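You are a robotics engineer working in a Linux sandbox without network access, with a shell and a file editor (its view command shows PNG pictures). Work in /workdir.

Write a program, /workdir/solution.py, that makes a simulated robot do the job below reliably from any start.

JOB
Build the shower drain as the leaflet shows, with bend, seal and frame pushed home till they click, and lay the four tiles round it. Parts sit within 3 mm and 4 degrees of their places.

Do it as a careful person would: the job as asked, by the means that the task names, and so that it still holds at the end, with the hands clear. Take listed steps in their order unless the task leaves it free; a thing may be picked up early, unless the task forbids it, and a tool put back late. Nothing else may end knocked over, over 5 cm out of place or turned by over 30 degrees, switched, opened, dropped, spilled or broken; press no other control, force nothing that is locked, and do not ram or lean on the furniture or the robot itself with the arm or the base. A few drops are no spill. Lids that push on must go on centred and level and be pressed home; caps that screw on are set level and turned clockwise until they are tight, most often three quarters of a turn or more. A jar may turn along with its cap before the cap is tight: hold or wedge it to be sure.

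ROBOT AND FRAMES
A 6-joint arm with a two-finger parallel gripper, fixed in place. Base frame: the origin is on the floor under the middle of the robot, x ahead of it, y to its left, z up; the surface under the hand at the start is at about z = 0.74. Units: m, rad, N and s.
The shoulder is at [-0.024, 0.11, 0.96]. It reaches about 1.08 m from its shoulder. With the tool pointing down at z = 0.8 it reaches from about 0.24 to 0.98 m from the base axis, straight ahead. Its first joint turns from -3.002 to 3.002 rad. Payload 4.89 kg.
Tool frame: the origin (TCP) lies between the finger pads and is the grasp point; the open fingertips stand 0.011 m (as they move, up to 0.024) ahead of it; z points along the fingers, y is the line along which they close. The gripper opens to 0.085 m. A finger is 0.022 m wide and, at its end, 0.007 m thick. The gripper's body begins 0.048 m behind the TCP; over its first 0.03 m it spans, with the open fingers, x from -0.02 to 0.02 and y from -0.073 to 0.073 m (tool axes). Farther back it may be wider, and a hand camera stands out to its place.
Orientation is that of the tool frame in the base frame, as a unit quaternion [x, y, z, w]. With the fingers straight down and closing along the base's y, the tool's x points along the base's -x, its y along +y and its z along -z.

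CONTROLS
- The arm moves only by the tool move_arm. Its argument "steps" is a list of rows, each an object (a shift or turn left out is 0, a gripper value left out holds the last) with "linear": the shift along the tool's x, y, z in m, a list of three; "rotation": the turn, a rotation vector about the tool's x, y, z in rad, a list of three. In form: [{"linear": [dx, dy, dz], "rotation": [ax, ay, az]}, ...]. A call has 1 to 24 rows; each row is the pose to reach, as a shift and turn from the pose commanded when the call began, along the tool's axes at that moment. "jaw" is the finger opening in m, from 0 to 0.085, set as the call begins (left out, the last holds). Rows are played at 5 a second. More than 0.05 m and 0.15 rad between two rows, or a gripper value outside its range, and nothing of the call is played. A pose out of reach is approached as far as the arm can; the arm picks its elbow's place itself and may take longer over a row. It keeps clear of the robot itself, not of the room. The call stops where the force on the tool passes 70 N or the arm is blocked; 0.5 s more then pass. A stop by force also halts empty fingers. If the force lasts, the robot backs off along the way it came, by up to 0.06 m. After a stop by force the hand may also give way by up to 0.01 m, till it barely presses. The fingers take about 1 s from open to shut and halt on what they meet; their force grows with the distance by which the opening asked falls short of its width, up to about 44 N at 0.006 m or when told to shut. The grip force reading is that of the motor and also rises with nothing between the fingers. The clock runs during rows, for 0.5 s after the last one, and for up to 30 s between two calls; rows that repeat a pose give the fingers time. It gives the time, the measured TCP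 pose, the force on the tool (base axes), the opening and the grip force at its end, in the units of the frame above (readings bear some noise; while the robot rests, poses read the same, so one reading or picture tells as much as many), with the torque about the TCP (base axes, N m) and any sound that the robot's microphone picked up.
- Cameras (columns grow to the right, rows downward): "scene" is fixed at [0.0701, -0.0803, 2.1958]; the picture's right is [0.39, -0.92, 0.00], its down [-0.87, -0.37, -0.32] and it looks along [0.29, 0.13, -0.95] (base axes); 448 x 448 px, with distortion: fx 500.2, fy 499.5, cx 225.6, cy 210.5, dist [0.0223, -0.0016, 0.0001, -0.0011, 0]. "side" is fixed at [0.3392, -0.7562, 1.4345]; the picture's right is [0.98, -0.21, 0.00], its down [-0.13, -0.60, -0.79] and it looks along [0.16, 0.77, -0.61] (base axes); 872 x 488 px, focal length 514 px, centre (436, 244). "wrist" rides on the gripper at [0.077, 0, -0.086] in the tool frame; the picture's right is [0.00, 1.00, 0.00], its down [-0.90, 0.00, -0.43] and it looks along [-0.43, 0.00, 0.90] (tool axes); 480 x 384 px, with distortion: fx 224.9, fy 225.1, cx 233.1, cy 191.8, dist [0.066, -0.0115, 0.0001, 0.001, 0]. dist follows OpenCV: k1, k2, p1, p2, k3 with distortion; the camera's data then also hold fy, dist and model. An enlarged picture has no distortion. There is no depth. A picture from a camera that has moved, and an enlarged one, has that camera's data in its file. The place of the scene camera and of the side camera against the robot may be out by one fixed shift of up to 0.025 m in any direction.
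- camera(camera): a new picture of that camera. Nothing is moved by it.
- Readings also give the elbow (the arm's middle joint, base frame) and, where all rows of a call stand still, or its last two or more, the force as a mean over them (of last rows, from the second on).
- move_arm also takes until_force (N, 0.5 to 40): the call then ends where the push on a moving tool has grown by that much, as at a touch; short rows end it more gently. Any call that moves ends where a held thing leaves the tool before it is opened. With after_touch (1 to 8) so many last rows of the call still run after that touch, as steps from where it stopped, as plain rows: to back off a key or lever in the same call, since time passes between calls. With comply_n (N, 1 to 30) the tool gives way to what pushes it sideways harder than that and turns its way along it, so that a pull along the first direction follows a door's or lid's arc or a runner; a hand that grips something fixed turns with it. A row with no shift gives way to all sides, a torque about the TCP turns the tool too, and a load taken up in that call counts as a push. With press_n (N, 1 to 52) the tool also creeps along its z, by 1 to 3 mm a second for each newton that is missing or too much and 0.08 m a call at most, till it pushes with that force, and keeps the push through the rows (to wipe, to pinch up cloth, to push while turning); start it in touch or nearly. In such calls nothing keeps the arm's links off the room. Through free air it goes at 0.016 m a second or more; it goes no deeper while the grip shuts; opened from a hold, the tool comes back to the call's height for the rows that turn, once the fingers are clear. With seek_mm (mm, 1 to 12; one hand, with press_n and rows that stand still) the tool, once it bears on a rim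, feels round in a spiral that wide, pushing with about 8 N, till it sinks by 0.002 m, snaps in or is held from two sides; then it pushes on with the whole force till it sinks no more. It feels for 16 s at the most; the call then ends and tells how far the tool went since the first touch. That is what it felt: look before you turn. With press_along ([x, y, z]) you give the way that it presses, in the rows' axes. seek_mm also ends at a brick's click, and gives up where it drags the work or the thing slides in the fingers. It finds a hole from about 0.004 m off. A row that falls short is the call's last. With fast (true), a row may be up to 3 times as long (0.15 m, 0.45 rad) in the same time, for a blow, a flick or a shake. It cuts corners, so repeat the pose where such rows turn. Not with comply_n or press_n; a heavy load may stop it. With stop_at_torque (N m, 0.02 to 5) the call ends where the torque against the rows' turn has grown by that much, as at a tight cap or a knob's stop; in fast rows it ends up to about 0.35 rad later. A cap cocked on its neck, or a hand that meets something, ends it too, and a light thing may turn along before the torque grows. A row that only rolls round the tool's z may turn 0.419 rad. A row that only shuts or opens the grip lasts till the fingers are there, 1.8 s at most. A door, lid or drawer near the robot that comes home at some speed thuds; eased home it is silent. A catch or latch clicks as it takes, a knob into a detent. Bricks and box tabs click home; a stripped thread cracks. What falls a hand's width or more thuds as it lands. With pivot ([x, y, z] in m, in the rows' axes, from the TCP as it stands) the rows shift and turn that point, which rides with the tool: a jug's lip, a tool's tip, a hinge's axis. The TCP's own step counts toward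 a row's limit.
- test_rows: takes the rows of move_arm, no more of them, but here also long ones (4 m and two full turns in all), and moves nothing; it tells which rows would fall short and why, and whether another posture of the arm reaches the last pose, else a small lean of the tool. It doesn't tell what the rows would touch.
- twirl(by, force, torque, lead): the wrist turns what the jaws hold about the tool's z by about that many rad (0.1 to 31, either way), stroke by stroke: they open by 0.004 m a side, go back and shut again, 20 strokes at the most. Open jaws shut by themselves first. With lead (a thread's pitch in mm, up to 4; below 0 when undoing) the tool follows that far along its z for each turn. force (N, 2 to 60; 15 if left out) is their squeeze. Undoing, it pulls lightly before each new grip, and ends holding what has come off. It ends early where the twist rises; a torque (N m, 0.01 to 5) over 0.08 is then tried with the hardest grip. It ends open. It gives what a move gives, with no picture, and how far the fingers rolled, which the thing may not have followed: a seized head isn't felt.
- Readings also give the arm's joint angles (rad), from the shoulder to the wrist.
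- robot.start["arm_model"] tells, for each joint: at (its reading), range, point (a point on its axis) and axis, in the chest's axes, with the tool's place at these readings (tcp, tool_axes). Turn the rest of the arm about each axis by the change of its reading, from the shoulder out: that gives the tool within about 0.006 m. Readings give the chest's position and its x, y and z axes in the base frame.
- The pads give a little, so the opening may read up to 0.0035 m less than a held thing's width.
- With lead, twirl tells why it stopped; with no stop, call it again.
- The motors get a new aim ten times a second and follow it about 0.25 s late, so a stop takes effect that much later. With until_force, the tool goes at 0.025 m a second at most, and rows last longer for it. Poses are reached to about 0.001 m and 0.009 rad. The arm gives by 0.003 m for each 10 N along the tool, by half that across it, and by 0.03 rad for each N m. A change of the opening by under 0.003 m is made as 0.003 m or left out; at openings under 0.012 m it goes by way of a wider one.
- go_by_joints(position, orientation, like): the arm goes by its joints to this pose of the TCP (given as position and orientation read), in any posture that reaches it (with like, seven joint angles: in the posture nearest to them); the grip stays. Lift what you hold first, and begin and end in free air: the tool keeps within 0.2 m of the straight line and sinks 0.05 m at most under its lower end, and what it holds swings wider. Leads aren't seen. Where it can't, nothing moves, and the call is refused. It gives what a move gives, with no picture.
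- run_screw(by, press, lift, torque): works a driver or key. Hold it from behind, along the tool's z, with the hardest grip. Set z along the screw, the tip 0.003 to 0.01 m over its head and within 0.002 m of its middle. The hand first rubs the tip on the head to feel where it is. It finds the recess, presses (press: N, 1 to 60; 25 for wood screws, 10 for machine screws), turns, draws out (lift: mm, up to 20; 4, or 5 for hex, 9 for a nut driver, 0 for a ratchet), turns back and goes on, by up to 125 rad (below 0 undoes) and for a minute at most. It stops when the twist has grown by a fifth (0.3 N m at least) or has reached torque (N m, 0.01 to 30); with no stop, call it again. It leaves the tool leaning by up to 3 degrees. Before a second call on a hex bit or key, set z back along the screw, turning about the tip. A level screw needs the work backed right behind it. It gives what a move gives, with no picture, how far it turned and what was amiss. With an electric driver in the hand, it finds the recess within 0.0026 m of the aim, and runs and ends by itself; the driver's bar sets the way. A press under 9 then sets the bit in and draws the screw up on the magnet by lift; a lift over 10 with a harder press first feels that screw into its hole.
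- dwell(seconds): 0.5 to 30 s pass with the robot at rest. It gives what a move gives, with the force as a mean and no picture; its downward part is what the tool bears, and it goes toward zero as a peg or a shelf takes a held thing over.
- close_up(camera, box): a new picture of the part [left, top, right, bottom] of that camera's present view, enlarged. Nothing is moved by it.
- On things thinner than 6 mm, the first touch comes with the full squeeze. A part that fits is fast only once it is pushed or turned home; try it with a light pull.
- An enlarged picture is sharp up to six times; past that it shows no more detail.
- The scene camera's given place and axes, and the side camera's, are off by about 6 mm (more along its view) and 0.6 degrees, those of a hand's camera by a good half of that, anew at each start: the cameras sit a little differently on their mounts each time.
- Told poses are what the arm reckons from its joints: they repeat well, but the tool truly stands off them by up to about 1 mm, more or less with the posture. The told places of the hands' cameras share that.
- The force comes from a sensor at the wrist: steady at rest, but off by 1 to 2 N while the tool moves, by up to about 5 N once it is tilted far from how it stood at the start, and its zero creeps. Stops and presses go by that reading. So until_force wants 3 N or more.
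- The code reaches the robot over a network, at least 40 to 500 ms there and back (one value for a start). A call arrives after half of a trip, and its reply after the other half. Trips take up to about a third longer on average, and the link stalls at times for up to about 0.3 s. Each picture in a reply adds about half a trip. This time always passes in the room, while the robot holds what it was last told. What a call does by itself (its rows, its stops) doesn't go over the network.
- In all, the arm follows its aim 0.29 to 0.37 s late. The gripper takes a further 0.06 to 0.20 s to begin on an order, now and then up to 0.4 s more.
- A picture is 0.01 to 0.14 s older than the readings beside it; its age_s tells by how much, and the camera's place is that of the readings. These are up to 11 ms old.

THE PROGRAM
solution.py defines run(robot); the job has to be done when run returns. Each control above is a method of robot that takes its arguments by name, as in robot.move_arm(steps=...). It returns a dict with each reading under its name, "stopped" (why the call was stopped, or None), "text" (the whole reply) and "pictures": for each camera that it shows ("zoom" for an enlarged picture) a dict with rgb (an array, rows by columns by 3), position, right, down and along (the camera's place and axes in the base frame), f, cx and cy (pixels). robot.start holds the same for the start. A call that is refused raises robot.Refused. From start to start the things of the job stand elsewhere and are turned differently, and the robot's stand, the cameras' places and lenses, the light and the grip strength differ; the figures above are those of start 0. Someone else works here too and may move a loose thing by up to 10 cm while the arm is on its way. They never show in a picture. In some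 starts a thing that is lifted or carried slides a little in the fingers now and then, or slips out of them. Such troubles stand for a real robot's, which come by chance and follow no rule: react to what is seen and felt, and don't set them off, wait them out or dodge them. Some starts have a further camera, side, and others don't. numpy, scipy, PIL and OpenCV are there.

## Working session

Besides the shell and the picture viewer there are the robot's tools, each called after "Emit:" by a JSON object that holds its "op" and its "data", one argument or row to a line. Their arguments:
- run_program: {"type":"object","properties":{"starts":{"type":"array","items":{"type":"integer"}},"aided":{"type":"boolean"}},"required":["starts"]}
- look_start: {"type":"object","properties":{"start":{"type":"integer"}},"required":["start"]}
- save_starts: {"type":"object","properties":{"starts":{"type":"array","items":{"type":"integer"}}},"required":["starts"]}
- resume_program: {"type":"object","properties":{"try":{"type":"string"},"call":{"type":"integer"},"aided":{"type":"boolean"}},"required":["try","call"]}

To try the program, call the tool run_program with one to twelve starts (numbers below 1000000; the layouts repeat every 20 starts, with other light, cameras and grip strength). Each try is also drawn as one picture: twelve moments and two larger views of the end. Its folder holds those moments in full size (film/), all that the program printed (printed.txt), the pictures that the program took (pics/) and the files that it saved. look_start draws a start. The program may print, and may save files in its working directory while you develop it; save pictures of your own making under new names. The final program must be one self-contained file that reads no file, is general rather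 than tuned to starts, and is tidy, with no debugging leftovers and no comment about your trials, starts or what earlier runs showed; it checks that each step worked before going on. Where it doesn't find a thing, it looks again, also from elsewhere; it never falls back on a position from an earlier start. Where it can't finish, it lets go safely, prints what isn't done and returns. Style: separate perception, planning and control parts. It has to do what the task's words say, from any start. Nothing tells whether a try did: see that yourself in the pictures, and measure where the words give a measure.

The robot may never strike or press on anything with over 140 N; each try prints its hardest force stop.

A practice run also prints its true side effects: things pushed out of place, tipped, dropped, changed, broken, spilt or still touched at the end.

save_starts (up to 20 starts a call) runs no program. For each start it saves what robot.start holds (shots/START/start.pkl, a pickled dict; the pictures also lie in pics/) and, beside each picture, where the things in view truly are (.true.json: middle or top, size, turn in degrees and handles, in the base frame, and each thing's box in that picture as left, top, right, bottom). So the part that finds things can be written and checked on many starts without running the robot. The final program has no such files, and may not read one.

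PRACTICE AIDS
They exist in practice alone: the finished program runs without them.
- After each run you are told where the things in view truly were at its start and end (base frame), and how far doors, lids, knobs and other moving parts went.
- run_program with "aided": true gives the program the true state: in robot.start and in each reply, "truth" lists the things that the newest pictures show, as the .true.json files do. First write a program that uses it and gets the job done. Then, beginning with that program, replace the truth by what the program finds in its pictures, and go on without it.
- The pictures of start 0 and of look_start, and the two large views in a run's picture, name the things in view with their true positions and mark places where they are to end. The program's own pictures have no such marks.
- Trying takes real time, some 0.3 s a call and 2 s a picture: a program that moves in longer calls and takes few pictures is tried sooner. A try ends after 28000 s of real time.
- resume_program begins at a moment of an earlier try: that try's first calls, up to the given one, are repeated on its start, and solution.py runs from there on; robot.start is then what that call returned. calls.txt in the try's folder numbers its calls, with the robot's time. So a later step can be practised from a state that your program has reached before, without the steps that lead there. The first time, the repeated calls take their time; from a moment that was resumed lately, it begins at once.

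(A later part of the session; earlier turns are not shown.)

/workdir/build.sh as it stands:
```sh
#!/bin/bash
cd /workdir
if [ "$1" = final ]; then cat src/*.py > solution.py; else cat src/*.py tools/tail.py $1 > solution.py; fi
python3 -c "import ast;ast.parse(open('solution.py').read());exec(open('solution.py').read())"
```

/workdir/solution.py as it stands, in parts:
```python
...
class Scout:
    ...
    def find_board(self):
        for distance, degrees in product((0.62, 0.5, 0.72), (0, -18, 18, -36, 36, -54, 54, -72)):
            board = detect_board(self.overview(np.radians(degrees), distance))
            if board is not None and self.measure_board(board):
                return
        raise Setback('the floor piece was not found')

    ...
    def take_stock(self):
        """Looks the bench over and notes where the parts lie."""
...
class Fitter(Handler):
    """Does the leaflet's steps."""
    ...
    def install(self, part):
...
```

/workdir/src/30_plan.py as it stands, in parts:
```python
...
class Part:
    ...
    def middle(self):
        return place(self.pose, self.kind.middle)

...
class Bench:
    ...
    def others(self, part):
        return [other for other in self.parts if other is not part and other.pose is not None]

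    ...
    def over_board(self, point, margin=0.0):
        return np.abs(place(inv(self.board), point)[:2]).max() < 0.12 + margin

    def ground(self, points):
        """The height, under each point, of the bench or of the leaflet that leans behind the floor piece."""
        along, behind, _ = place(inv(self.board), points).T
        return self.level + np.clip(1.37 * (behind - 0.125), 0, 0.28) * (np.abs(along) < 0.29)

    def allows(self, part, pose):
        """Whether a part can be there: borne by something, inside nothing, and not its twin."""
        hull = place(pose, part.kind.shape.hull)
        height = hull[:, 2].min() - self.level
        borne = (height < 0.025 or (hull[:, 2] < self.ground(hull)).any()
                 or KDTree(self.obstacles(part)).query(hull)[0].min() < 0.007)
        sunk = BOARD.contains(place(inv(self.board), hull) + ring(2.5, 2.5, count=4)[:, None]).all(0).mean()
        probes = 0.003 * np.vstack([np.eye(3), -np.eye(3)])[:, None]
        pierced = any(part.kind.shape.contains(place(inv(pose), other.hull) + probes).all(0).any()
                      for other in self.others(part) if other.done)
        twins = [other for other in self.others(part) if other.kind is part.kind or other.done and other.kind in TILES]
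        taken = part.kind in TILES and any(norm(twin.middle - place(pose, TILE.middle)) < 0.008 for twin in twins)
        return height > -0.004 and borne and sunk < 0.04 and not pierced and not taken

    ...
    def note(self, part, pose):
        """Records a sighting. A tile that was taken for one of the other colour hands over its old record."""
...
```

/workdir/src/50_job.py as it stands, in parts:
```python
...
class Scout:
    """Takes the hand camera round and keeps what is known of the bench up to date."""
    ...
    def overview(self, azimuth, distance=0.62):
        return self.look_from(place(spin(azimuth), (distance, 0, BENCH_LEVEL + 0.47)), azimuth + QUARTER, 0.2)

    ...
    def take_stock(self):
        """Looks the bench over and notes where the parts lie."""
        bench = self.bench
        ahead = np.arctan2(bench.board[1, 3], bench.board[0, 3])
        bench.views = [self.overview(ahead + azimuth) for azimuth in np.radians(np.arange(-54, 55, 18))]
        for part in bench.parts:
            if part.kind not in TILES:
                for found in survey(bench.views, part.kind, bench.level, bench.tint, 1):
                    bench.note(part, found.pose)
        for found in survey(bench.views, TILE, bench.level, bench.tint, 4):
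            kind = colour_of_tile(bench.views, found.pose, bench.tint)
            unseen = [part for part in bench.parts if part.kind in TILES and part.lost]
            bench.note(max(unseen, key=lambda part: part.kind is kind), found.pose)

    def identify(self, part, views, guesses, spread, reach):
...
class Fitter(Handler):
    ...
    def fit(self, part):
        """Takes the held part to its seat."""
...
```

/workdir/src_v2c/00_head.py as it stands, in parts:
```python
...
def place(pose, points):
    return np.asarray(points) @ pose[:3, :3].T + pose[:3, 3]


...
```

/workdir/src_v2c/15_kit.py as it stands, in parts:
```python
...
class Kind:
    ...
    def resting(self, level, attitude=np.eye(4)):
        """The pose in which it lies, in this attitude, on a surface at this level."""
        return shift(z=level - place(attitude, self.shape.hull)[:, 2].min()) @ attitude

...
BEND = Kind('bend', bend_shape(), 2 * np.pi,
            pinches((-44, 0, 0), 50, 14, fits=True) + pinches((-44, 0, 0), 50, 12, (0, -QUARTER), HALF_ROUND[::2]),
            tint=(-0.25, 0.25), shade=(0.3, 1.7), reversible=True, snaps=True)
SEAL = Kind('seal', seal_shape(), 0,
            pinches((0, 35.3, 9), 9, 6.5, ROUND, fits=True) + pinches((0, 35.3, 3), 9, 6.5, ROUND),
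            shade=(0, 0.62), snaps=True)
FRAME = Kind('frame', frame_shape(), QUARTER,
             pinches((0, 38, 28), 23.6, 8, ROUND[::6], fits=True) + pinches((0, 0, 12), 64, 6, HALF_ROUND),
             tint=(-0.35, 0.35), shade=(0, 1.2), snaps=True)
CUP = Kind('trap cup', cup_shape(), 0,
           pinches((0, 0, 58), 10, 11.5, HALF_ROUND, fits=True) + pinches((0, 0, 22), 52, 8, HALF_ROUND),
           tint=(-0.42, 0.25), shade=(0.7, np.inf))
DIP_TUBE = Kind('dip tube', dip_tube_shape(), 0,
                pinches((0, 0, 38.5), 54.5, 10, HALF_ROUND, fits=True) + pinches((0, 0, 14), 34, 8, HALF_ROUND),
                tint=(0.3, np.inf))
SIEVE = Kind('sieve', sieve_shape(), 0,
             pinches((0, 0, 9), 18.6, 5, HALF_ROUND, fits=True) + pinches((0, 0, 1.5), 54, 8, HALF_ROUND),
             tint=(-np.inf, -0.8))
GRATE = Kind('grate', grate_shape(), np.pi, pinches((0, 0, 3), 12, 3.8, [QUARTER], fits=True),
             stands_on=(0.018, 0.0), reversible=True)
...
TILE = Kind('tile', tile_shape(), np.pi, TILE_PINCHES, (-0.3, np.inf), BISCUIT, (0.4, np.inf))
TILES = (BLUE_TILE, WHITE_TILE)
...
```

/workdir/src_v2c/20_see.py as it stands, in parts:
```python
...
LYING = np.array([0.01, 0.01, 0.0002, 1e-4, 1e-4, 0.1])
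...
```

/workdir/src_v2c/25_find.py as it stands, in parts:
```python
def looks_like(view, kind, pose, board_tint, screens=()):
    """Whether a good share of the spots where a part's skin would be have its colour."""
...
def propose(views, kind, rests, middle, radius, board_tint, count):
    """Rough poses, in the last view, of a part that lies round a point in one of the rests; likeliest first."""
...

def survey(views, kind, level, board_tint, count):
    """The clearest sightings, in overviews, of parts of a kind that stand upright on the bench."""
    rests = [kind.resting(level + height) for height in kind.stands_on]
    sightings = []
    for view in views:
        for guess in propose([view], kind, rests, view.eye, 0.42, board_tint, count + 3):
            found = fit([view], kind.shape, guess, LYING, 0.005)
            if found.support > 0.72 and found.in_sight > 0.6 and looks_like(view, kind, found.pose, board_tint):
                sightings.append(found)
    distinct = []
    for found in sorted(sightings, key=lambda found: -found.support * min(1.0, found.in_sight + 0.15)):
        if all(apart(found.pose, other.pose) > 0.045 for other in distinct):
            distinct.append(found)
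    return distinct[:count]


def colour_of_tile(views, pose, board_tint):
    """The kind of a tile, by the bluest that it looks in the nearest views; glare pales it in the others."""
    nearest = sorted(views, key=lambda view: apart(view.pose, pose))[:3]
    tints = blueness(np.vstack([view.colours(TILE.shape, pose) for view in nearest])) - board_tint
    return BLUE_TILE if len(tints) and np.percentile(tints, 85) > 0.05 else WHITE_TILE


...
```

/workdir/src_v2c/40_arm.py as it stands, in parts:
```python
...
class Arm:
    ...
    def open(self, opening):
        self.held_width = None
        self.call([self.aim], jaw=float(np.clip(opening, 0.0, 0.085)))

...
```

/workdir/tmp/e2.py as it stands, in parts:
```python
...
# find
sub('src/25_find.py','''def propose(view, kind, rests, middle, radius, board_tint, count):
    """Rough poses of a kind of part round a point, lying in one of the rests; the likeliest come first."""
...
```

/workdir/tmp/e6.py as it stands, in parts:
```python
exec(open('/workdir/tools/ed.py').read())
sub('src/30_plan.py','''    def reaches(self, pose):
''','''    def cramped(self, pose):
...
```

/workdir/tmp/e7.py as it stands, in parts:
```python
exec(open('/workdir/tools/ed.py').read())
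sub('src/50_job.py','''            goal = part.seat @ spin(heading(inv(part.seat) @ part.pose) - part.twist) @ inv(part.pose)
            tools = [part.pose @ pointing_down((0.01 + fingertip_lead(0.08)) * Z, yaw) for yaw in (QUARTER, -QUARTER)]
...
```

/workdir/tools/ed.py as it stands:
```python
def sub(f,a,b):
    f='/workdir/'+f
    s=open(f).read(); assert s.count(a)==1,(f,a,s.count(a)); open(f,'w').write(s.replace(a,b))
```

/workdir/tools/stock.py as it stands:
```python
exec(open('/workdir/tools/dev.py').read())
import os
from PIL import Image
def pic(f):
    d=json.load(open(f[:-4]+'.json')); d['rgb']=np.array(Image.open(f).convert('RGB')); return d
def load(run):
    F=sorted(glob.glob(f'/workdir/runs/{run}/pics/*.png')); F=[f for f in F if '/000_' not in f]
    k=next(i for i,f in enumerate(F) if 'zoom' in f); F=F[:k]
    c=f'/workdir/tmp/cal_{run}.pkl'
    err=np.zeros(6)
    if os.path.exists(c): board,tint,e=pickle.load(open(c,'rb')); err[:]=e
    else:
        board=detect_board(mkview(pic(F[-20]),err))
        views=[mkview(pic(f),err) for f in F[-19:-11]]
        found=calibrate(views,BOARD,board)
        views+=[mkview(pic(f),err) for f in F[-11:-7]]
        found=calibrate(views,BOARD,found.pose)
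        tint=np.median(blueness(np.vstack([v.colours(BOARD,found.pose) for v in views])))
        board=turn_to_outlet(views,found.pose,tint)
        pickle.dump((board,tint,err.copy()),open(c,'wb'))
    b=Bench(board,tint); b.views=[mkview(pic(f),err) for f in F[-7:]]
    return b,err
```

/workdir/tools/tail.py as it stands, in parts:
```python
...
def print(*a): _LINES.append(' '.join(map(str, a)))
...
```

View /workdir/tmp/b.png

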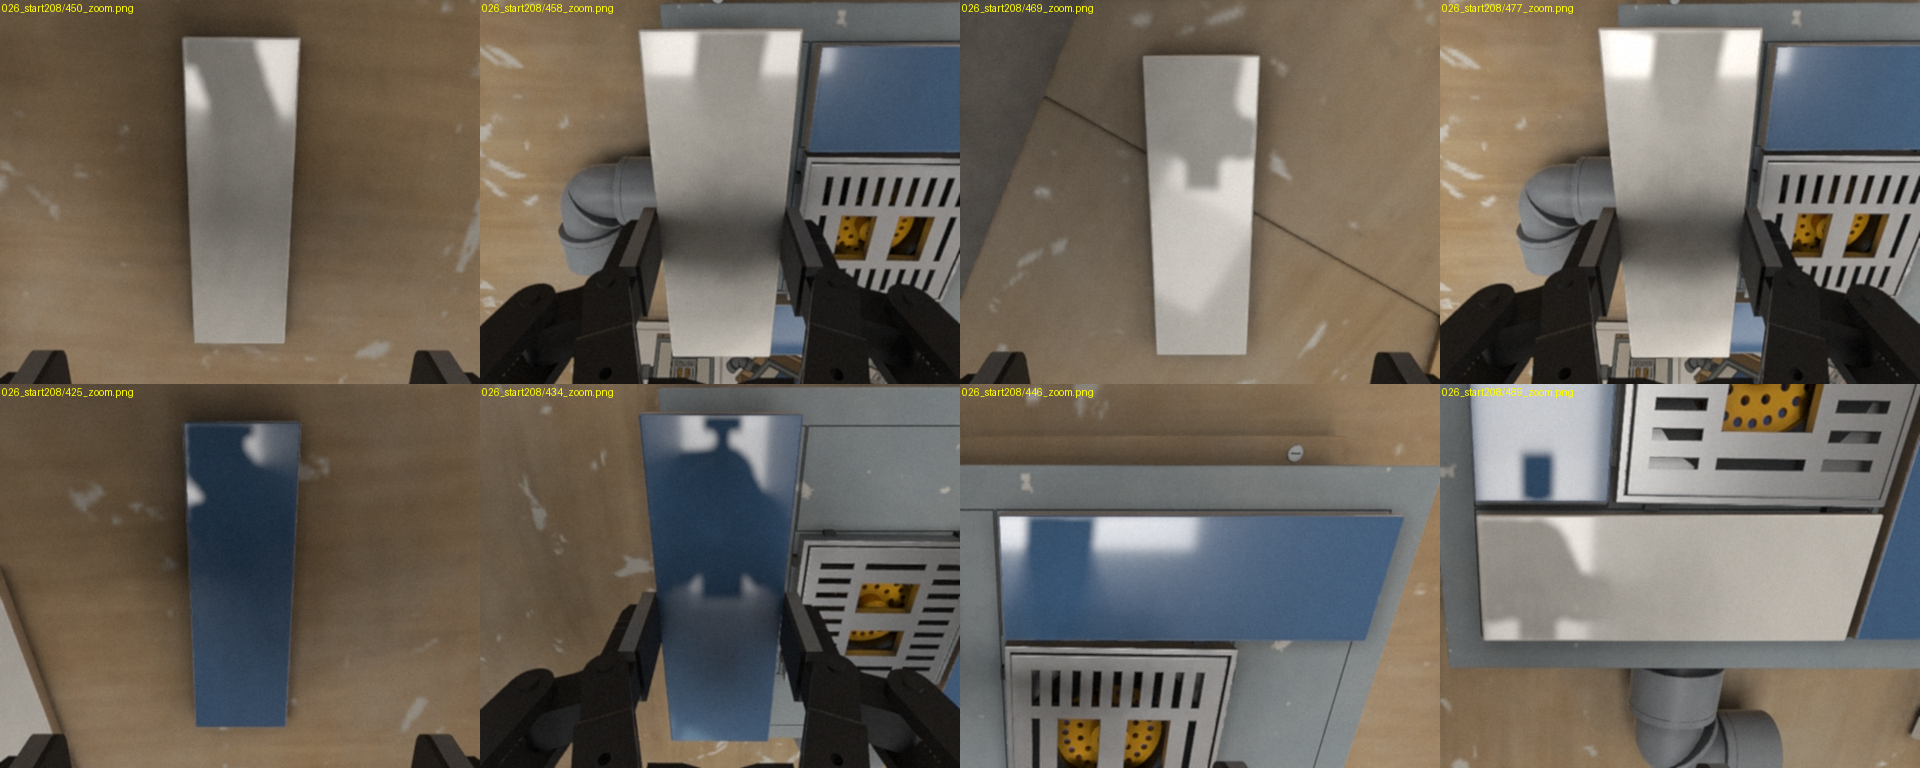

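```bash
cd /workdir; cat src/15_kit.py | sed -n 60,111p; cat > tmp/t31.py <<'E'
import os
os.environ['OMP_NUM_THREADS']=os.environ['OPENBLAS_NUM_THREADS']='1'
exec(open('/workdir/tools/stock.py').read())
cv2.setNumThreads(1)
from multiprocessing import Pool
KS=dict(bend=BEND,seal=SEAL,frame=FRAME,cup=CUP,tube=DIP_TUBE,sieve=SIEVE,grate=GRATE,tile=TILE)
def job(run):
    b,err=load(run); out=[]
    for name,kind in KS.items():
        rests=[kind.resting(b.level+h) for h in kind.stands_on]
        for i,view in enumerate(b.views):
            for r,g in enumerate(propose([view],kind,rests,view.eye,0.42,b.tint,20)[:14]):
                f=fit([view],kind.shape,g,LYING,0.005)
                out.append((name,i,r,place(f.pose,kind.middle),f.support,f.in_sight,looks_like(view,kind,f.pose,b.tint)))
    return run,out
if __name__=='__main__':
    runs=[os.path.basename(d) for d in sorted(glob.glob('runs/02[4-6]_*'))]
    with Pool(2) as p: R=dict(p.map(job,runs,1))
    pickle.dump(R,open('tmp/t31.pkl','wb'))
E
time python tmp/t31.py
```

```text
ROUND = np.arange(24) * np.pi / 12
HALF_ROUND = ROUND[:12]
TILE_PINCHES = [pinch for x, z in product((0, -15, 15, -35, 35, -55, 55), (7, 3))
                for pinch in pinches((x, 0, z), 50, 5.7, fits=abs(x) < 20 and z > 5)]
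BISCUIT = (-0.6, -0.24)

BEND = Kind('bend', bend_shape(), 2 * np.pi,
            pinches((-44, 0, 0), 50, 14, fits=True) + pinches((-44, 0, 0), 50, 12, (0, -QUARTER), HALF_ROUND[::2]),
            tint=(-0.25, 0.25), shade=(0.3, 1.7), reversible=True, snaps=True)
SEAL = Kind('seal', seal_shape(), 0,
            pinches((0, 35.3, 9), 9, 6.5, ROUND, fits=True) + pinches((0, 35.3, 3), 9, 6.5, ROUND),
            shade=(0, 0.62), snaps=True)
FRAME = Kind('frame', frame_shape(), QUARTER,
             pinches((0, 38, 28), 23.6, 8, ROUND[::6], fits=True) + pinches((0, 0, 12), 64, 6, HALF_ROUND),
             tint=(-0.35, 0.35), shade=(0, 1.2), snaps=True)
CUP = Kind('trap cup', cup_shape(), 0,
           pinches((0, 0, 58), 10, 11.5, HALF_ROUND, fits=True) + pinches((0, 0, 22), 52, 8, HALF_ROUND),
           tint=(-0.42, 0.25), shade=(0.7, np.inf))
DIP_TUBE = Kind('dip tube', dip_tube_shape(), 0,
                pinches((0, 0, 38.5), 54.5, 10, HALF_ROUND, fits=True) + pinches((0, 0, 14), 34, 8, HALF_ROUND),
                tint=(0.3, np.inf))
SIEVE = Kind('sieve', sieve_shape(), 0,
             pinches((0, 0, 9), 18.6, 5, HALF_ROUND, fits=True) + pinches((0, 0, 1.5), 54, 8, HALF_ROUND),
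             tint=(-np.inf, -0.8))
GRATE = Kind('grate', grate_shape(), np.pi, pinches((0, 0, 3), 12, 3.8, [QUARTER], fits=True),
             stands_on=(0.018, 0.0), reversible=True)
BLUE_TILE = Kind('blue tile', tile_shape(0.25), np.pi, TILE_PINCHES, (0.1, np.inf), BISCUIT, (0.3, np.inf))
WHITE_TILE = Kind('white tile', tile_shape(), np.pi, TILE_PINCHES, (-0.24, 0.1), BISCUIT, (0.7, np.inf))
TILE = Kind('tile', tile_shape(), np.pi, TILE_PINCHES, (-0.3, np.inf), BISCUIT, (0.4, np.inf))
TILES = (BLUE_TILE, WHITE_TILE)

BOARD, OUTLET, TILE_FACE = board_shape(), outlet_shape(), tile_face_shape()
BENCH_LEVEL = 0.74
BOARD_HEIGHT = 0.082
OUTLET_PLACE = shift(z=-0.046)
SOCKETS_SWAPPED = turn(np.pi * unit(Y - X))  # turned over like this, the bend looks the same
TILE_PLACE = shift(0.078, -0.0265) @ spin(QUARTER)

# The leaflet's steps in their order, each with the part's place in the floor piece's axes.
LEAFLET = [(BEND, shift(0.1945) @ OUTLET_PLACE),
           (SEAL, shift(z=-0.012)),
           (FRAME, shift(z=-0.030)),
           (CUP, shift(z=-0.062)),
           (DIP_TUBE, shift(z=-0.051)),
           (SIEVE, shift(z=-0.009)),
           (GRATE, shift(z=0.005)),
           (BLUE_TILE, spin(QUARTER) @ TILE_PLACE),
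           (BLUE_TILE, spin(-QUARTER) @ TILE_PLACE),
           (WHITE_TILE, TILE_PLACE),
           (WHITE_TILE, spin(np.pi) @ TILE_PLACE)]
Still running in the background as job /tmp/bash_jobs.1000/1617daba84af (pid 8706).
```

```bash
cd /workdir && cat > tmp/t32.py <<'E'
import pickle,json,glob,numpy as np,sys
R=pickle.load(open('tmp/t31.pkl','rb'))
def truth(n):
    T={}
    for f in glob.glob(f'shots/{n%20}/pics/*.true.json'):
        for t in json.load(open(f))['things']:
            for k,s in dict(bend='bend',seal='seal',frame='drain frame',cup='cup',tube='tube',sieve='sieve',grate='drain grate',tile='tile').items():
                if s in t['name']: T[(k,tuple(t['centre']))]=1
    return list(T)
if __name__=='__main__':
  S={}
  for run,out in R.items():
    n=int(run.split('start')[1]); T=truth(n)
    for k,c in T:
        H=[o for o in out if o[0]==k and np.linalg.norm(o[3][:2]-c[:2])<.015 and o[5]>.6 and o[6]]
        G=[o for o in H if o[4]>.72]
        S.setdefault(k,[]).append((n,len({o[1] for o in G}),min([o[2] for o in G],default=-1),round(max([o[4] for o in H],default=0),2)))
    for k in {k for k,_ in T}:
        Fa=[o for o in out if o[0]==k and all(np.linalg.norm(o[3][:2]-c[:2])>.045 for kk,c in T if kk==k) and o[5]>.6 and o[6]]
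        b=max(Fa,key=lambda o:o[4],default=None)
        worst=min(s[3] for s in S[k] if s[0]==n)
        if b and b[4]>.72: print('false',n,k,'rank',b[2],b[3].round(2),round(b[4],2),round(b[5],2),'true',worst)
  for k,v in S.items():
    print(k,'views',np.bincount([s[1] for s in v]),'weakest',[(s[0],s[1],s[2],float(s[3])) for s in sorted(v,key=lambda s:s[3])[:5]],'ranks',np.bincount([s[2]+1 for s in v]))
E
python tmp/t32.py
```

```text
false 120 tile rank 7 [0.65 0.03 0.75] 0.87 0.7 true 0.92
false 122 bend rank 0 [ 0.51 -0.4   0.77] 0.72 1.0 true 0.89
false 122 tile rank 11 [0.83 0.09 0.75] 0.91 0.68 true 0.89
false 123 tile rank 3 [ 0.66 -0.81  0.75] 0.72 0.61 true 0.74
false 124 tile rank 8 [1.06 0.07 0.75] 0.73 0.64 true 0.94
false 128 tile rank 5 [0.17 0.72 0.75] 0.79 0.69 true 0.9
false 133 bend rank 0 [ 0.5  -0.33  0.77] 0.75 1.0 true 0.92
false 138 tile rank 9 [0.99 0.18 0.74] 0.72 0.63 true 0.95
false 139 tile rank 10 [0.83 0.09 0.74] 0.79 0.74 true 0.85
false 200 tile rank 1 [ 0.58 -0.08  0.75] 0.74 1.0 true 0.86
false 201 tile rank 7 [ 0.85 -0.1   0.75] 0.75 0.83 true 0.95
false 202 tile rank 11 [0.83 0.09 0.75] 0.9 0.68 true 0.95
false 203 tile rank 2 [ 0.7  -0.79  0.74] 0.86 0.66 true 0.83
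false 204 tile rank 10 [ 0.82 -0.06  0.75] 0.74 0.84 true 0.89
false 206 tile rank 4 [0.93 0.09 0.75] 0.72 0.68 true 0.93
false 209 tile rank 7 [ 0.94 -0.2   0.75] 0.74 0.75 true 0.98
cup views [ 0  8  8 14] weakest [(208, 2, 0, 0.9), (122, 1, 1, 0.92), (121, 2, 0, 0.94), (125, 3, 0, 0.94), (126, 2, 0, 0.95)] ranks [ 0 27  3]
tube views [ 0  2 16 12] weakest [(206, 2, 0, 0.88), (126, 1, 0, 0.89), (201, 2, 0, 0.89), (207, 3, 0, 0.89), (120, 2, 0, 0.9)] ranks [ 0 30]
sieve views [ 0  5  7 14  4] weakest [(135, 1, 0, 0.85), (127, 2, 0, 0.86), (138, 1, 0, 0.86), (126, 1, 0, 0.88), (206, 1, 0, 0.89)] ranks [ 0 30]
grate views [ 0  0 27  3] weakest [(120, 2, 0, 1.0), (121, 2, 0, 1.0), (122, 2, 0, 1.0), (123, 2, 0, 1.0), (124, 2, 0, 1.0)] ranks [ 0 30]
tile views [ 0  6 41 59 14] weakest [(123, 1, 3, 0.74), (203, 1, 3, 0.83), (139, 2, 2, 0.85), (200, 2, 0, 0.86), (132, 3, 1, 0.88)] ranks [ 0 71 25 22  2]
bend views [ 0  8 10 12] weakest [(123, 1, 0, 0.82), (127, 1, 0, 0.82), (207, 1, 0, 0.85), (135, 1, 1, 0.86), (203, 1, 1, 0.86)] ranks [ 0 21  6  3]
seal views [ 0  0  8 15  7] weakest [(120, 2, 0, 0.94), (200, 3, 0, 0.95), (135, 3, 0, 0.96), (208, 2, 0, 0.96), (121, 4, 0, 0.97)] ranks [ 0 30]
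frame views [ 0  1 13 16] weakest [(208, 1, 0, 0.73), (123, 2, 0, 0.75), (120, 2, 0, 0.78), (200, 2, 0, 0.79), (201, 3, 0, 0.81)] ranks [ 0 30]
```

```bash
cd /workdir && python - <<'E'
import sys; sys.path.insert(0,'tools')
from ed import sub
sub('src/25_find.py','''def survey(views, kind, level, board_tint, count):
    """The clearest sightings, in overviews, of parts of a kind that stand upright on the bench."""
    rests = [kind.resting(level + height) for height in kind.stands_on]
    sightings = []
    for view in views:
        for guess in propose([view], kind, rests, view.eye, 0.42, board_tint, count + 3):
''','''def survey(views, kind, level, board_tint, count, vacant):
    """The clearest sightings, in overviews, of parts of a kind that stand upright on vacant spots of the bench."""
    rests = [kind.resting(level + height) for height in kind.stands_on]
    sightings = []
    for view in views:
        guesses = propose([view], kind, rests, view.eye, 0.42, board_tint, 20)
        for guess in [guess for guess in guesses if vacant(place(guess, kind.middle))][:count + 3]:
''')
sub('src/30_plan.py','''    def allows(self, part, pose):
''','''    def vacant(self, point):
        """Whether neither the floor piece, the leaflet nor a known part takes up the bench at a point."""
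        taken = any(norm((other.middle - point)[:2]) < 0.035 for other in self.others(None))
        return not taken and not self.over_board(point, -0.01) and self.ground(point) < self.level + 0.03

    def allows(self, part, pose):
''')
sub('src/50_job.py','''        """Looks the bench over and notes where the parts lie."""
        bench = self.bench
        ahead = np.arctan2(bench.board[1, 3], bench.board[0, 3])
        bench.views = [self.overview(ahead + azimuth) for azimuth in np.radians(np.arange(-54, 55, 18))]
        for part in bench.parts:
            if part.kind not in TILES:
                for found in survey(bench.views, part.kind, bench.level, bench.tint, 1):
                    bench.note(part, found.pose)
        for found in survey(bench.views, TILE, bench.level, bench.tint, 4):
            kind = colour_of_tile(bench.views, found.pose, bench.tint)
            unseen = [part for part in bench.parts if part.kind in TILES and part.lost]
            bench.note(max(unseen, key=lambda part: part.kind is kind), found.pose)
''','''        """Looks the bench over along an arc, and along others while parts are missing."""
        bench = self.bench
        ahead = np.arctan2(bench.board[1, 3], bench.board[0, 3])
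        for distance, arc in ((0.62, range(-54, 55, 18)), (0.72, range(45, -46, -18)), (0.5, range(-45, 46, 18))):
            if any(part.lost for part in bench.parts):
                self.note_parts([self.overview(ahead + np.radians(degrees), distance) for degrees in arc])

    def note_parts(self, views):
        """Notes where overviews show the missing parts, beginning with those that are hardest to mistake."""
        bench = self.bench
        bench.views += views
        for part in map(bench.part, (GRATE, SIEVE, DIP_TUBE, CUP, SEAL, FRAME, BEND)):
            if part.lost:
                for found in survey(views, part.kind, bench.level, bench.tint, 1, bench.vacant):
                    bench.note(part, found.pose)
        if tiles := [part for part in bench.parts if part.kind in TILES and part.lost]:
            for found in survey(views, TILE, bench.level, bench.tint, len(tiles), bench.vacant):
                kind = colour_of_tile(bench.views, found.pose, bench.tint)
                bench.note(max(tiles, key=lambda part: (part.lost, part.kind is kind)), found.pose)
''')
E
grep -n "survey\|take_stock" tools/tail.py tools/resume.py; grep -n "bench.views\|self.views" src/*.py
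cat > tmp/t33.py <<'E'
import os
os.environ['OMP_NUM_THREADS']=os.environ['OPENBLAS_NUM_THREADS']='1'
exec(open('/workdir/tools/stock.py').read())
cv2.setNumThreads(1)
from multiprocessing import Pool
NM={'bend':'waste bend','seal':'lip seal','frame':'drain frame','trap cup':'trap cup','dip tube':'dip tube','sieve':'hair sieve','grate':'drain grate','blue tile':'blue floor tile','white tile':'white floor tile'}
def job(run):
    n=int(run.split('start')[1])
    T=[t for f in glob.glob(f'shots/{n%20}/pics/*.true.json') for t in json.load(open(f))['things']]
    b,err=load(run); s=Scout.__new__(Scout); s.bench=b; v,b.views=b.views,[]
    blocked=[t['name'] for t in T if t['name'] in NM.values() and not b.vacant(np.array(t['centre']))]
    t0=time.time(); s.note_parts(v)
    bad=[]
    for p in b.parts:
        d=min([norm(p.middle[:2]-t['centre'][:2]) for t in T if t['name']==NM[p.kind.name]],default=-1) if p.pose is not None else 9
        if d>0.008 or d<0: bad.append((p.kind.name,round(float(d),3)))
    print(run,round(time.time()-t0),bad,blocked,flush=True)
if __name__=='__main__':
    runs=[os.path.basename(d) for d in sorted(glob.glob('runs/02[4-6]_*'))]
    with Pool(2) as p: p.map(job,runs,1)
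E
time python tmp/t33.py
```

```text
tools/tail.py:68:            elif name == 'take_stock':
tools/tail.py:78:for _n in 'measure_board take_stock locate identify check_hold set_aside grasp drag'.split(): _wrap(_n)
src/25_find.py:141:def bare_bench(views, xs, ys, level, board_tint):
src/30_plan.py:180:        self.views = []
src/30_plan.py:388:        bare = bare_bench(bench.views, xs, ys, bench.level, bench.tint)[::5, ::5]
src/50_job.py:83:        bench.views += views
src/50_job.py:90:                kind = colour_of_tile(bench.views, found.pose, bench.tint)
024_start121 28 [] []
024_start120 28 [] []
024_start122 29 [] []
024_start123 30 [] []
024_start125 27 [] []
024_start124 29 [] []
024_start128 27 [] []
024_start127 30 [] []
024_start129 29 [] []
024_start130 27 [] []
025_start126 30 [] []
025_start131 30 [] []
025_start132 29 [] []
025_start133 31 [] []
025_start134 28 [] []
025_start135 29 [] []
025_start137 28 [] []
025_start136 31 [] []
025_start139 29 [] []
025_start138 30 [] []
026_start200 29 [] []
026_start201 29 [] []
026_start202 30 [] []
026_start203 31 [] []
026_start205 28 [] []
026_start204 29 [] []
026_start206 30 [] []
026_start207 31 [] []
026_start208 29 [] []
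026_start209 29 [] []
real	7m19.010s
user	14m0.210s
sys	0m28.055s
```

```bash
cd /workdir && cat > tmp/x9.py <<'E'


_note_parts = Scout.note_parts
_arcs = []


def _forgetful(self, views):
    _note_parts(self, views)
    _arcs.append(1)
    print('arc', len(_arcs), [(p.kind.name, None if p.pose is None else p.middle[:2].round(3).tolist()) for p in (self.bench.parts[k] for k in (0, 2, 7, 10))])
    for k in {1: (0, 2, 7, 10), 2: (2, 10)}.get(len(_arcs), ()):
        self.bench.parts[k].pose, self.bench.parts[k].lost = None, True


Scout.note_parts = _forgetful


def _only_stock(self):
    self.find_board()
    self.take_stock()
    self.install(self.bench.parts[0])


Fitter.build = _only_stock
E
bash build.sh tmp/x9.py && tail -3 solution.py
```

```text
Fitter.build = _only_stock
```

Emit:
{"op": "run_program", "data": {
  "starts": [0,3,7,8],
  "aided": true
}}

```text
start 0: the program ran to its end; ended at 228 s after 119 calls; force stops 0; side effects: none; picture: runs/027_start0/film.png
truly, at the start (base frame, m): trap cup middle [0.65, -0.293, 0.772], turned 42.0 degrees; dip tube middle [0.636, -0.391, 0.761], turned 81.0 degrees; hair sieve middle [0.568, -0.15, 0.746], turned -88.0 degrees; drain grate middle [0.418, -0.327, 0.76], turned -82.0 degrees; blue floor tile middle [0.321, 0.36, 0.745], turned -32.0 degrees; white floor tile middle [0.57, 0.236, 0.745], turned 25.0 degrees; blue floor tile middle [0.412, 0.056, 0.745], turned 104.0 degrees; white floor tile middle [0.637, 0.339, 0.745], turned 3.0 degrees; waste bend middle [0.536, 0.534, 0.765], turned 48.0 degrees; lip seal middle [0.659, -0.164, 0.746], turned -95.0 degrees; drain frame middle [0.363, -0.164, 0.76], turned -58.0 degrees
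truly, at the end (base frame, m): trap cup middle [0.65, -0.293, 0.772], turned 42.0 degrees; dip tube middle [0.636, -0.391, 0.761], turned 81.0 degrees; hair sieve middle [0.5, -0.181, 0.746], turned -104.0 degrees; drain grate middle [0.418, -0.327, 0.76], turned -82.0 degrees; blue floor tile middle [0.321, 0.36, 0.745], turned -32.0 degrees; white floor tile middle [0.57, 0.236, 0.745], turned 25.0 degrees; blue floor tile middle [0.412, 0.056, 0.745], turned 104.0 degrees; white floor tile middle [0.637, 0.339, 0.745], turned 3.0 degrees; waste bend middle [0.647, -0.149, 0.776], turned 4.0 degrees; lip seal middle [0.54, -0.3, 0.746], turned -112.0 degrees; drain frame middle [0.363, -0.164, 0.76], turned -58.0 degrees; shower drain leaflet middle [0.878, -0.045, 0.873], turned -90.0 degrees; grate rest middle [0.418, -0.327, 0.749], turned -82.0 degrees
truly, parts that move: panel lift winch crank turns from 0 (shut) to 4320 (open) degrees: -0 at the start, -0 to -0 on the way, -0 at the end
Not done: seal, frame, trap cup, dip tube, sieve, grate, blue tile, blue tile, white tile, white tile

start 3: the program ran to its end; ended at 251 s after 125 calls; force stops 0; side effects: none; picture: runs/027_start3/film.png
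truly, at the start (base frame, m): trap cup middle [0.505, -0.748, 0.772], turned -84.0 degrees; dip tube middle [0.522, -0.624, 0.761], turned -32.0 degrees; hair sieve middle [0.473, -0.562, 0.746], turned 129.0 degrees; drain grate middle [0.183, -0.66, 0.76], turned -110.0 degrees; blue floor tile middle [0.896, -0.129, 0.745], turned -53.0 degrees; white floor tile middle [0.623, -0.167, 0.745], turned 139.0 degrees; blue floor tile middle [0.46, -0.26, 0.745], turned -146.0 degrees; white floor tile middle [0.767, -0.299, 0.745], turned -67.0 degrees; waste bend middle [0.931, -0.013, 0.765], turned 0.0 degrees; lip seal middle [0.383, -0.447, 0.746], turned -4.0 degrees; drain frame middle [0.232, -0.392, 0.76], turned 105.0 degrees; grate rest middle [0.183, -0.66, 0.749], turned -110.0 degrees
truly, at the end (base frame, m): trap cup middle [0.505, -0.748, 0.772], turned -84.0 degrees; dip tube middle [0.4, -0.66, 0.761], turned -45.0 degrees; hair sieve middle [0.4, -0.561, 0.746], turned 114.0 degrees; drain grate middle [0.183, -0.66, 0.76], turned -110.0 degrees; blue floor tile middle [0.896, -0.129, 0.745], turned -53.0 degrees; white floor tile middle [0.623, -0.167, 0.745], turned 139.0 degrees; blue floor tile middle [0.46, -0.26, 0.745], turned -146.0 degrees; white floor tile middle [0.767, -0.299, 0.745], turned -67.0 degrees; waste bend middle [0.529, -0.599, 0.776], turned 131.0 degrees; lip seal middle [0.383, -0.447, 0.746], turned -4.0 degrees; drain frame middle [0.232, -0.392, 0.76], turned 105.0 degrees; shower drain leaflet middle [0.808, -0.683, 0.873], turned -132.0 degrees; grate rest middle [0.183, -0.66, 0.749], turned -110.0 degrees
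truly, parts that move: panel lift winch crank turns from 0 (shut) to 4320 (open) degrees: -0 at the start, -0 to -0 on the way, -0 at the end
Not done: seal, frame, trap cup, dip tube, sieve, grate, blue tile, blue tile, white tile, white tile

start 7: the program ran to its end; ended at 509 s after 155 calls; force stops 0; side effects: none; picture: runs/027_start7/film.png
truly, at the start (base frame, m): trap cup middle [0.777, -0.375, 0.772], turned -71.0 degrees; dip tube middle [0.84, -0.106, 0.761], turned -142.0 degrees; hair sieve middle [0.728, -0.205, 0.746], turned 49.0 degrees; drain grate middle [0.577, -0.376, 0.76], turned -114.0 degrees; blue floor tile middle [0.512, 0.598, 0.745], turned -82.0 degrees; white floor tile middle [0.546, 0.175, 0.745], turned -133.0 degrees; blue floor tile middle [0.855, 0.496, 0.745], turned -177.0 degrees; white floor tile middle [0.624, 0.431, 0.745], turned 3.0 degrees; waste bend middle [0.63, 0.599, 0.765], turned 56.0 degrees; lip seal middle [0.577, -0.05, 0.746], turned 171.0 degrees; drain frame middle [0.572, -0.199, 0.76], turned -109.0 degrees
truly, at the end (base frame, m): trap cup middle [0.777, -0.375, 0.772], turned -71.0 degrees; dip tube middle [0.701, -0.299, 0.761], turned -157.0 degrees; hair sieve middle [0.728, -0.205, 0.746], turned 49.0 degrees; drain grate middle [0.577, -0.376, 0.76], turned -114.0 degrees; blue floor tile middle [0.512, 0.598, 0.745], turned -82.0 degrees; white floor tile middle [0.546, 0.175, 0.745], turned -133.0 degrees; blue floor tile middle [0.855, 0.496, 0.745], turned -177.0 degrees; white floor tile middle [0.624, 0.431, 0.745], turned 3.0 degrees; waste bend middle [0.798, -0.099, 0.776], turned 180.0 degrees; lip seal middle [0.577, -0.05, 0.746], turned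 171.0 degrees; drain frame middle [0.572, -0.199, 0.76], turned -109.0 degrees; shower drain leaflet middle [1.04, 0.101, 0.873], turned -96.0 degrees; grate rest middle [0.577, -0.376, 0.749], turned -114.0 degrees
truly, parts that move: panel lift winch crank turns from 0 (shut) to 4320 (open) degrees: -0 at the start, -0 to -0 on the way, -0 at the end
Not done: seal, frame, trap cup, dip tube, sieve, grate, blue tile, blue tile, white tile, white tile

start 8: the program ran to its end; ended at 211 s after 105 calls; force stops 0; side effects: none; picture: runs/027_start8/film.png
truly, at the start (base frame, m): trap cup middle [0.745, -0.078, 0.772], turned -51.0 degrees; dip tube middle [0.652, -0.303, 0.761], turned 171.0 degrees; hair sieve middle [0.476, 0.153, 0.746], turned 48.0 degrees; drain grate middle [0.514, -0.325, 0.76], turned -63.0 degrees; blue floor tile middle [0.578, 0.536, 0.745], turned -4.0 degrees; white floor tile middle [0.635, 0.4, 0.745], turned 5.0 degrees; blue floor tile middle [0.495, 0.305, 0.745], turned -165.0 degrees; white floor tile middle [0.33, 0.432, 0.745], turned -127.0 degrees; waste bend middle [0.584, 0.645, 0.765], turned 83.0 degrees; lip seal middle [0.446, 0.029, 0.746], turned -157.0 degrees; drain frame middle [0.411, -0.134, 0.76], turned -107.0 degrees; grate rest middle [0.514, -0.325, 0.749], turned -63.0 degrees; shower drain leaflet middle [0.961, 0.133, 0.873], turned -91.0 degrees
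truly, at the end (base frame, m): trap cup middle [0.721, -0.22, 0.772], turned -66.0 degrees; dip tube middle [0.652, -0.303, 0.761], turned 171.0 degrees; hair sieve middle [0.476, 0.153, 0.746], turned 48.0 degrees; drain grate middle [0.514, -0.325, 0.76], turned -63.0 degrees; blue floor tile middle [0.578, 0.536, 0.745], turned -4.0 degrees; white floor tile middle [0.635, 0.4, 0.745], turned 5.0 degrees; blue floor tile middle [0.495, 0.305, 0.745], turned -165.0 degrees; white floor tile middle [0.33, 0.432, 0.745], turned -127.0 degrees; waste bend middle [0.698, -0.049, 0.776], turned 167.0 degrees; lip seal middle [0.446, 0.029, 0.746], turned -157.0 degrees; drain frame middle [0.411, -0.134, 0.76], turned -107.0 degrees; shower drain leaflet middle [0.961, 0.133, 0.873], turned -91.0 degrees; grate rest middle [0.514, -0.325, 0.749], turned -63.0 degrees
Not done: seal, frame, trap cup, dip tube, sieve, grate, blue tile, blue tile, white tile, white tile
```

```bash
cd /workdir && bash build.sh final && md5sum solution.py && awk 'length>120' solution.py | wc -l && tail -8 solution.py
```

```text
60967e418098e62566f81b68794a5d4f  solution.py
0

def run(robot):
    fitter = Fitter(robot)
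    try:
        fitter.build()
    except (Setback, Defeat) as reason:
        print(f'Stopping: {reason}')
    fitter.finish()
```

```bash
cd /workdir; for s in 0 3 7 8; do echo "== $s"; grep -a "arc " runs/027_start$s/log.txt | cut -c1-220; done; echo; cut -c1-190 runs/027_start7/log.txt | head -70
```

```text
== 0
arc 1 [('bend', [0.535, 0.535]), ('frame', [0.363, -0.162]), ('blue tile', [0.411, 0.058]), ('white tile', [0.636, 0.34])]
arc 2 [('bend', [0.535, 0.535]), ('frame', [0.363, -0.162]), ('blue tile', [0.411, 0.058]), ('white tile', [0.636, 0.34])]
arc 3 [('bend', [0.535, 0.535]), ('frame', [0.361, -0.162]), ('blue tile', [0.411, 0.058]), ('white tile', [0.637, 0.341])]
== 3
arc 1 [('bend', [0.93, -0.014]), ('frame', [0.231, -0.39]), ('blue tile', [0.459, -0.26]), ('white tile', [0.767, -0.299])]
arc 2 [('bend', [0.93, -0.013]), ('frame', [0.232, -0.393]), ('blue tile', [0.458, -0.26]), ('white tile', [0.767, -0.299])]
arc 3 [('bend', [0.93, -0.013]), ('frame', [0.231, -0.392]), ('blue tile', [0.458, -0.26]), ('white tile', [0.766, -0.299])]
== 7
arc 1 [('bend', [0.63, 0.598]), ('frame', [0.573, -0.201]), ('blue tile', [0.513, 0.596]), ('white tile', [0.625, 0.43])]
arc 2 [('bend', [0.63, 0.597]), ('frame', [0.572, -0.2]), ('blue tile', [0.513, 0.597]), ('white tile', [0.625, 0.429])]
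arc 3 [('bend', [0.63, 0.597]), ('frame', [0.574, -0.2]), ('blue tile', [0.513, 0.597]), ('white tile', None)]
== 8
arc 1 [('bend', [0.582, 0.644]), ('frame', [0.41, -0.134]), ('blue tile', [0.493, 0.304]), ('white tile', [0.328, 0.432])]
arc 2 [('bend', [0.582, 0.644]), ('frame', [0.41, -0.134]), ('blue tile', [0.493, 0.304]), ('white tile', [0.328, 0.431])]
arc 3 [('bend', [0.582, 0.644]), ('frame', [0.41, -0.133]), ('blue tile', [0.493, 0.304]), ('white tile', [0.329, 0.431])]

  46.3 #28 p13 measure_board  True (780.5 76.1 823.3 h-89.9 t0.0) [-0.   2.   0.4  3.8  5.1  1.3]
arc 1 [('bend', [0.63, 0.598]), ('frame', [0.573, -0.201]), ('blue tile', [0.513, 0.596]), ('white tile', [0.625, 0.43])]
arc 2 [('bend', [0.63, 0.597]), ('frame', [0.572, -0.2]), ('blue tile', [0.513, 0.597]), ('white tile', [0.625, 0.429])]
arc 3 [('bend', [0.63, 0.597]), ('frame', [0.574, -0.2]), ('blue tile', [0.513, 0.597]), ('white tile', None)]
 139.4 #66 p32 take_stock  bend(616.4 577.0 766.3 h-79.2 t0.0) seal(577.6 -51.4 741.3 h-1.8 t0.0) frame(573.5 -200.4 741.3 h70.6 t0.0) trap cup(778.7 -376.3 741.3 h-0.1 t0.0) dip tube(839.7 
 157.4 #73 p35 spot white tile NONE [1.0, 1.0, 1.0] [([0.546, 0.175, 0.745], -133.0, 0), ([0.624, 0.431, 0.745], 3.0, 0)]
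 157.4 #73 p35 spot white tile NONE [0.88, 0.86, 0.85] [([0.546, 0.175, 0.745], -133.0, 0), ([0.624, 0.431, 0.745], 3.0, 0)]
 194.4 #79 p38 spot white tile NONE [0.99, 0.85, 0.84] [([0.546, 0.175, 0.745], -133.0, 0), ([0.624, 0.431, 0.745], 3.0, 0)]
 194.4 #79 p38 spot white tile NONE [0.99, 0.91, 0.89] [([0.546, 0.175, 0.745], -133.0, 0), ([0.624, 0.431, 0.745], 3.0, 0)]
 231.7 #85 p41 spot white tile 0.70 (625.1 428.4 746.3 h3.1 t0.0) [0.91, 0.85, 0.78] [([0.546, 0.175, 0.745], -133.0, 0), ([0.624, 0.431, 0.745], 3.0, 0)]
 231.7 #85 p41 spot white tile NONE [1.0, 0.81, 0.81] [([0.546, 0.175, 0.745], -133.0, 0), ([0.624, 0.431, 0.745], 3.0, 0)]
 268.9 #91 p44 spot white tile NONE [0.87, 0.52, 0.51] [([0.546, 0.175, 0.745], -133.0, 0), ([0.624, 0.431, 0.745], 3.0, 0)]
 268.9 #91 p44 spot white tile NONE [0.87, 0.59, 0.58] [([0.546, 0.175, 0.745], -133.0, 0), ([0.624, 0.431, 0.745], 3.0, 0)]
 305.4 #97 p47 spot white tile NONE [0.59, 0.58, 0.57] [([0.546, 0.175, 0.745], -133.0, 0), ([0.624, 0.431, 0.745], 3.0, 0)]
 305.4 #97 p47 spot white tile NONE [0.57, 0.57, 0.56] [([0.546, 0.175, 0.745], -133.0, 0), ([0.624, 0.431, 0.745], 3.0, 0)]
 343.6 #103 p50 spot white tile NONE [0.83, 0.83, 0.83] [([0.546, 0.175, 0.745], -133.0, 0), ([0.624, 0.431, 0.745], 3.0, 0)]
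 343.6 #103 p50 spot white tile NONE [0.83, 0.83, 0.83] [([0.546, 0.175, 0.745], -133.0, 0), ([0.624, 0.431, 0.745], 3.0, 0)]
 380.7 #109 p53 spot white tile 0.81 (624.8 429.0 746.3 h2.9 t0.0) [0.99, 0.99, 0.81] [([0.546, 0.175, 0.745], -133.0, 0), ([0.624, 0.431, 0.745], 3.0, 0)]
 380.7 #109 p53 spot white tile 0.81 (624.8 429.0 746.3 h2.9 t0.0) [0.99, 0.99, 0.99] [([0.546, 0.175, 0.745], -133.0, 0), ([0.624, 0.431, 0.745], 3.0, 0)]
 415.7 #113 p55 measure white tile 0.93 (624.8 429.6 746.2 h2.8 t0.0) [0.93, 0.93] [([0.546, 0.175, 0.745], -133.0, 0), ([0.624, 0.431, 0.745], 3.0, 0)]
 415.7 #113 p55 locate white tile cpu 379
 421.3 #115 p56 look_closely dip tube 1.00 (840.1 -107.2 762.3 h0.6 t0.0) [1.0, 0.99] [([0.84, -0.106, 0.761], -142.0, 0)]
 430.6 #119 p56 grasp dip tube  fits cost 0.06 lean 0 roll 1.89 w54.0
 441.6   #124 feel [0.701, -0.2998, 0.7896] F[0.3, -0.9, -0.2] w54.0/47  row 15: touch
 443.1 #125 p56 set_aside dip tube  (700.8 -300.0 741.3 h-14.9 t0.0) False
 454.1 #130 p57 look_closely bend 0.84 (630.3 597.5 766.3 h-79.2 t0.0) [0.84, 0.84, 0.55] [([0.63, 0.599, 0.765], 56.0, 90)]
 463.3 #134 p57 grasp bend  fits cost 0.51 lean 0 roll 1.08 w49.9
 470.8 #138 p58 check_hold bend moved [-0.6  0.3  1.3] [-0.5 -4.7 -0.1] [0.84, 0.84, 0.84] w49.7 [ 0.7991 -0.1425  0.8806] [([0.799, -0.142, 0.879], 98.0, 95)]
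 483.3 #143 p59 check_hold bend moved [0.7 0.2 0.1] [ 0.3 -0.   0.4] [0.89, 0.85, 0.85] w49.7 [ 0.7981 -0.1355  0.7774] [([0.798, -0.134, 0.776], 134.0, 90)]
 492.9   #145 feel [0.7805, -0.08, 0.7837] F[-0.2, -0.2, 0.0] w49.7/47  row 8: touch
 496.6   #146 push_bend_home [0.7804, -0.0629, 0.784] F[0.2, -56.0, -4.5] w49.7/46 snap 
 506.3 #154 p61 measure bend 0.86 OFF [-0.4 -0.1 -0.5] tw0.0 t0.7 [0.86, 0.34] [([0.798, -0.099, 0.776], 180.0, 90)]
Not done: seal, frame, trap cup, dip tube, sieve, grate, blue tile, blue tile, white tile, white tile
real 801 s cpu 447 s
```

```bash
cd /workdir && bash build.sh final && md5sum solution.py && rm -rf src_v2d && cp -r src src_v2d
```

```text
60967e418098e62566f81b68794a5d4f  solution.py
```

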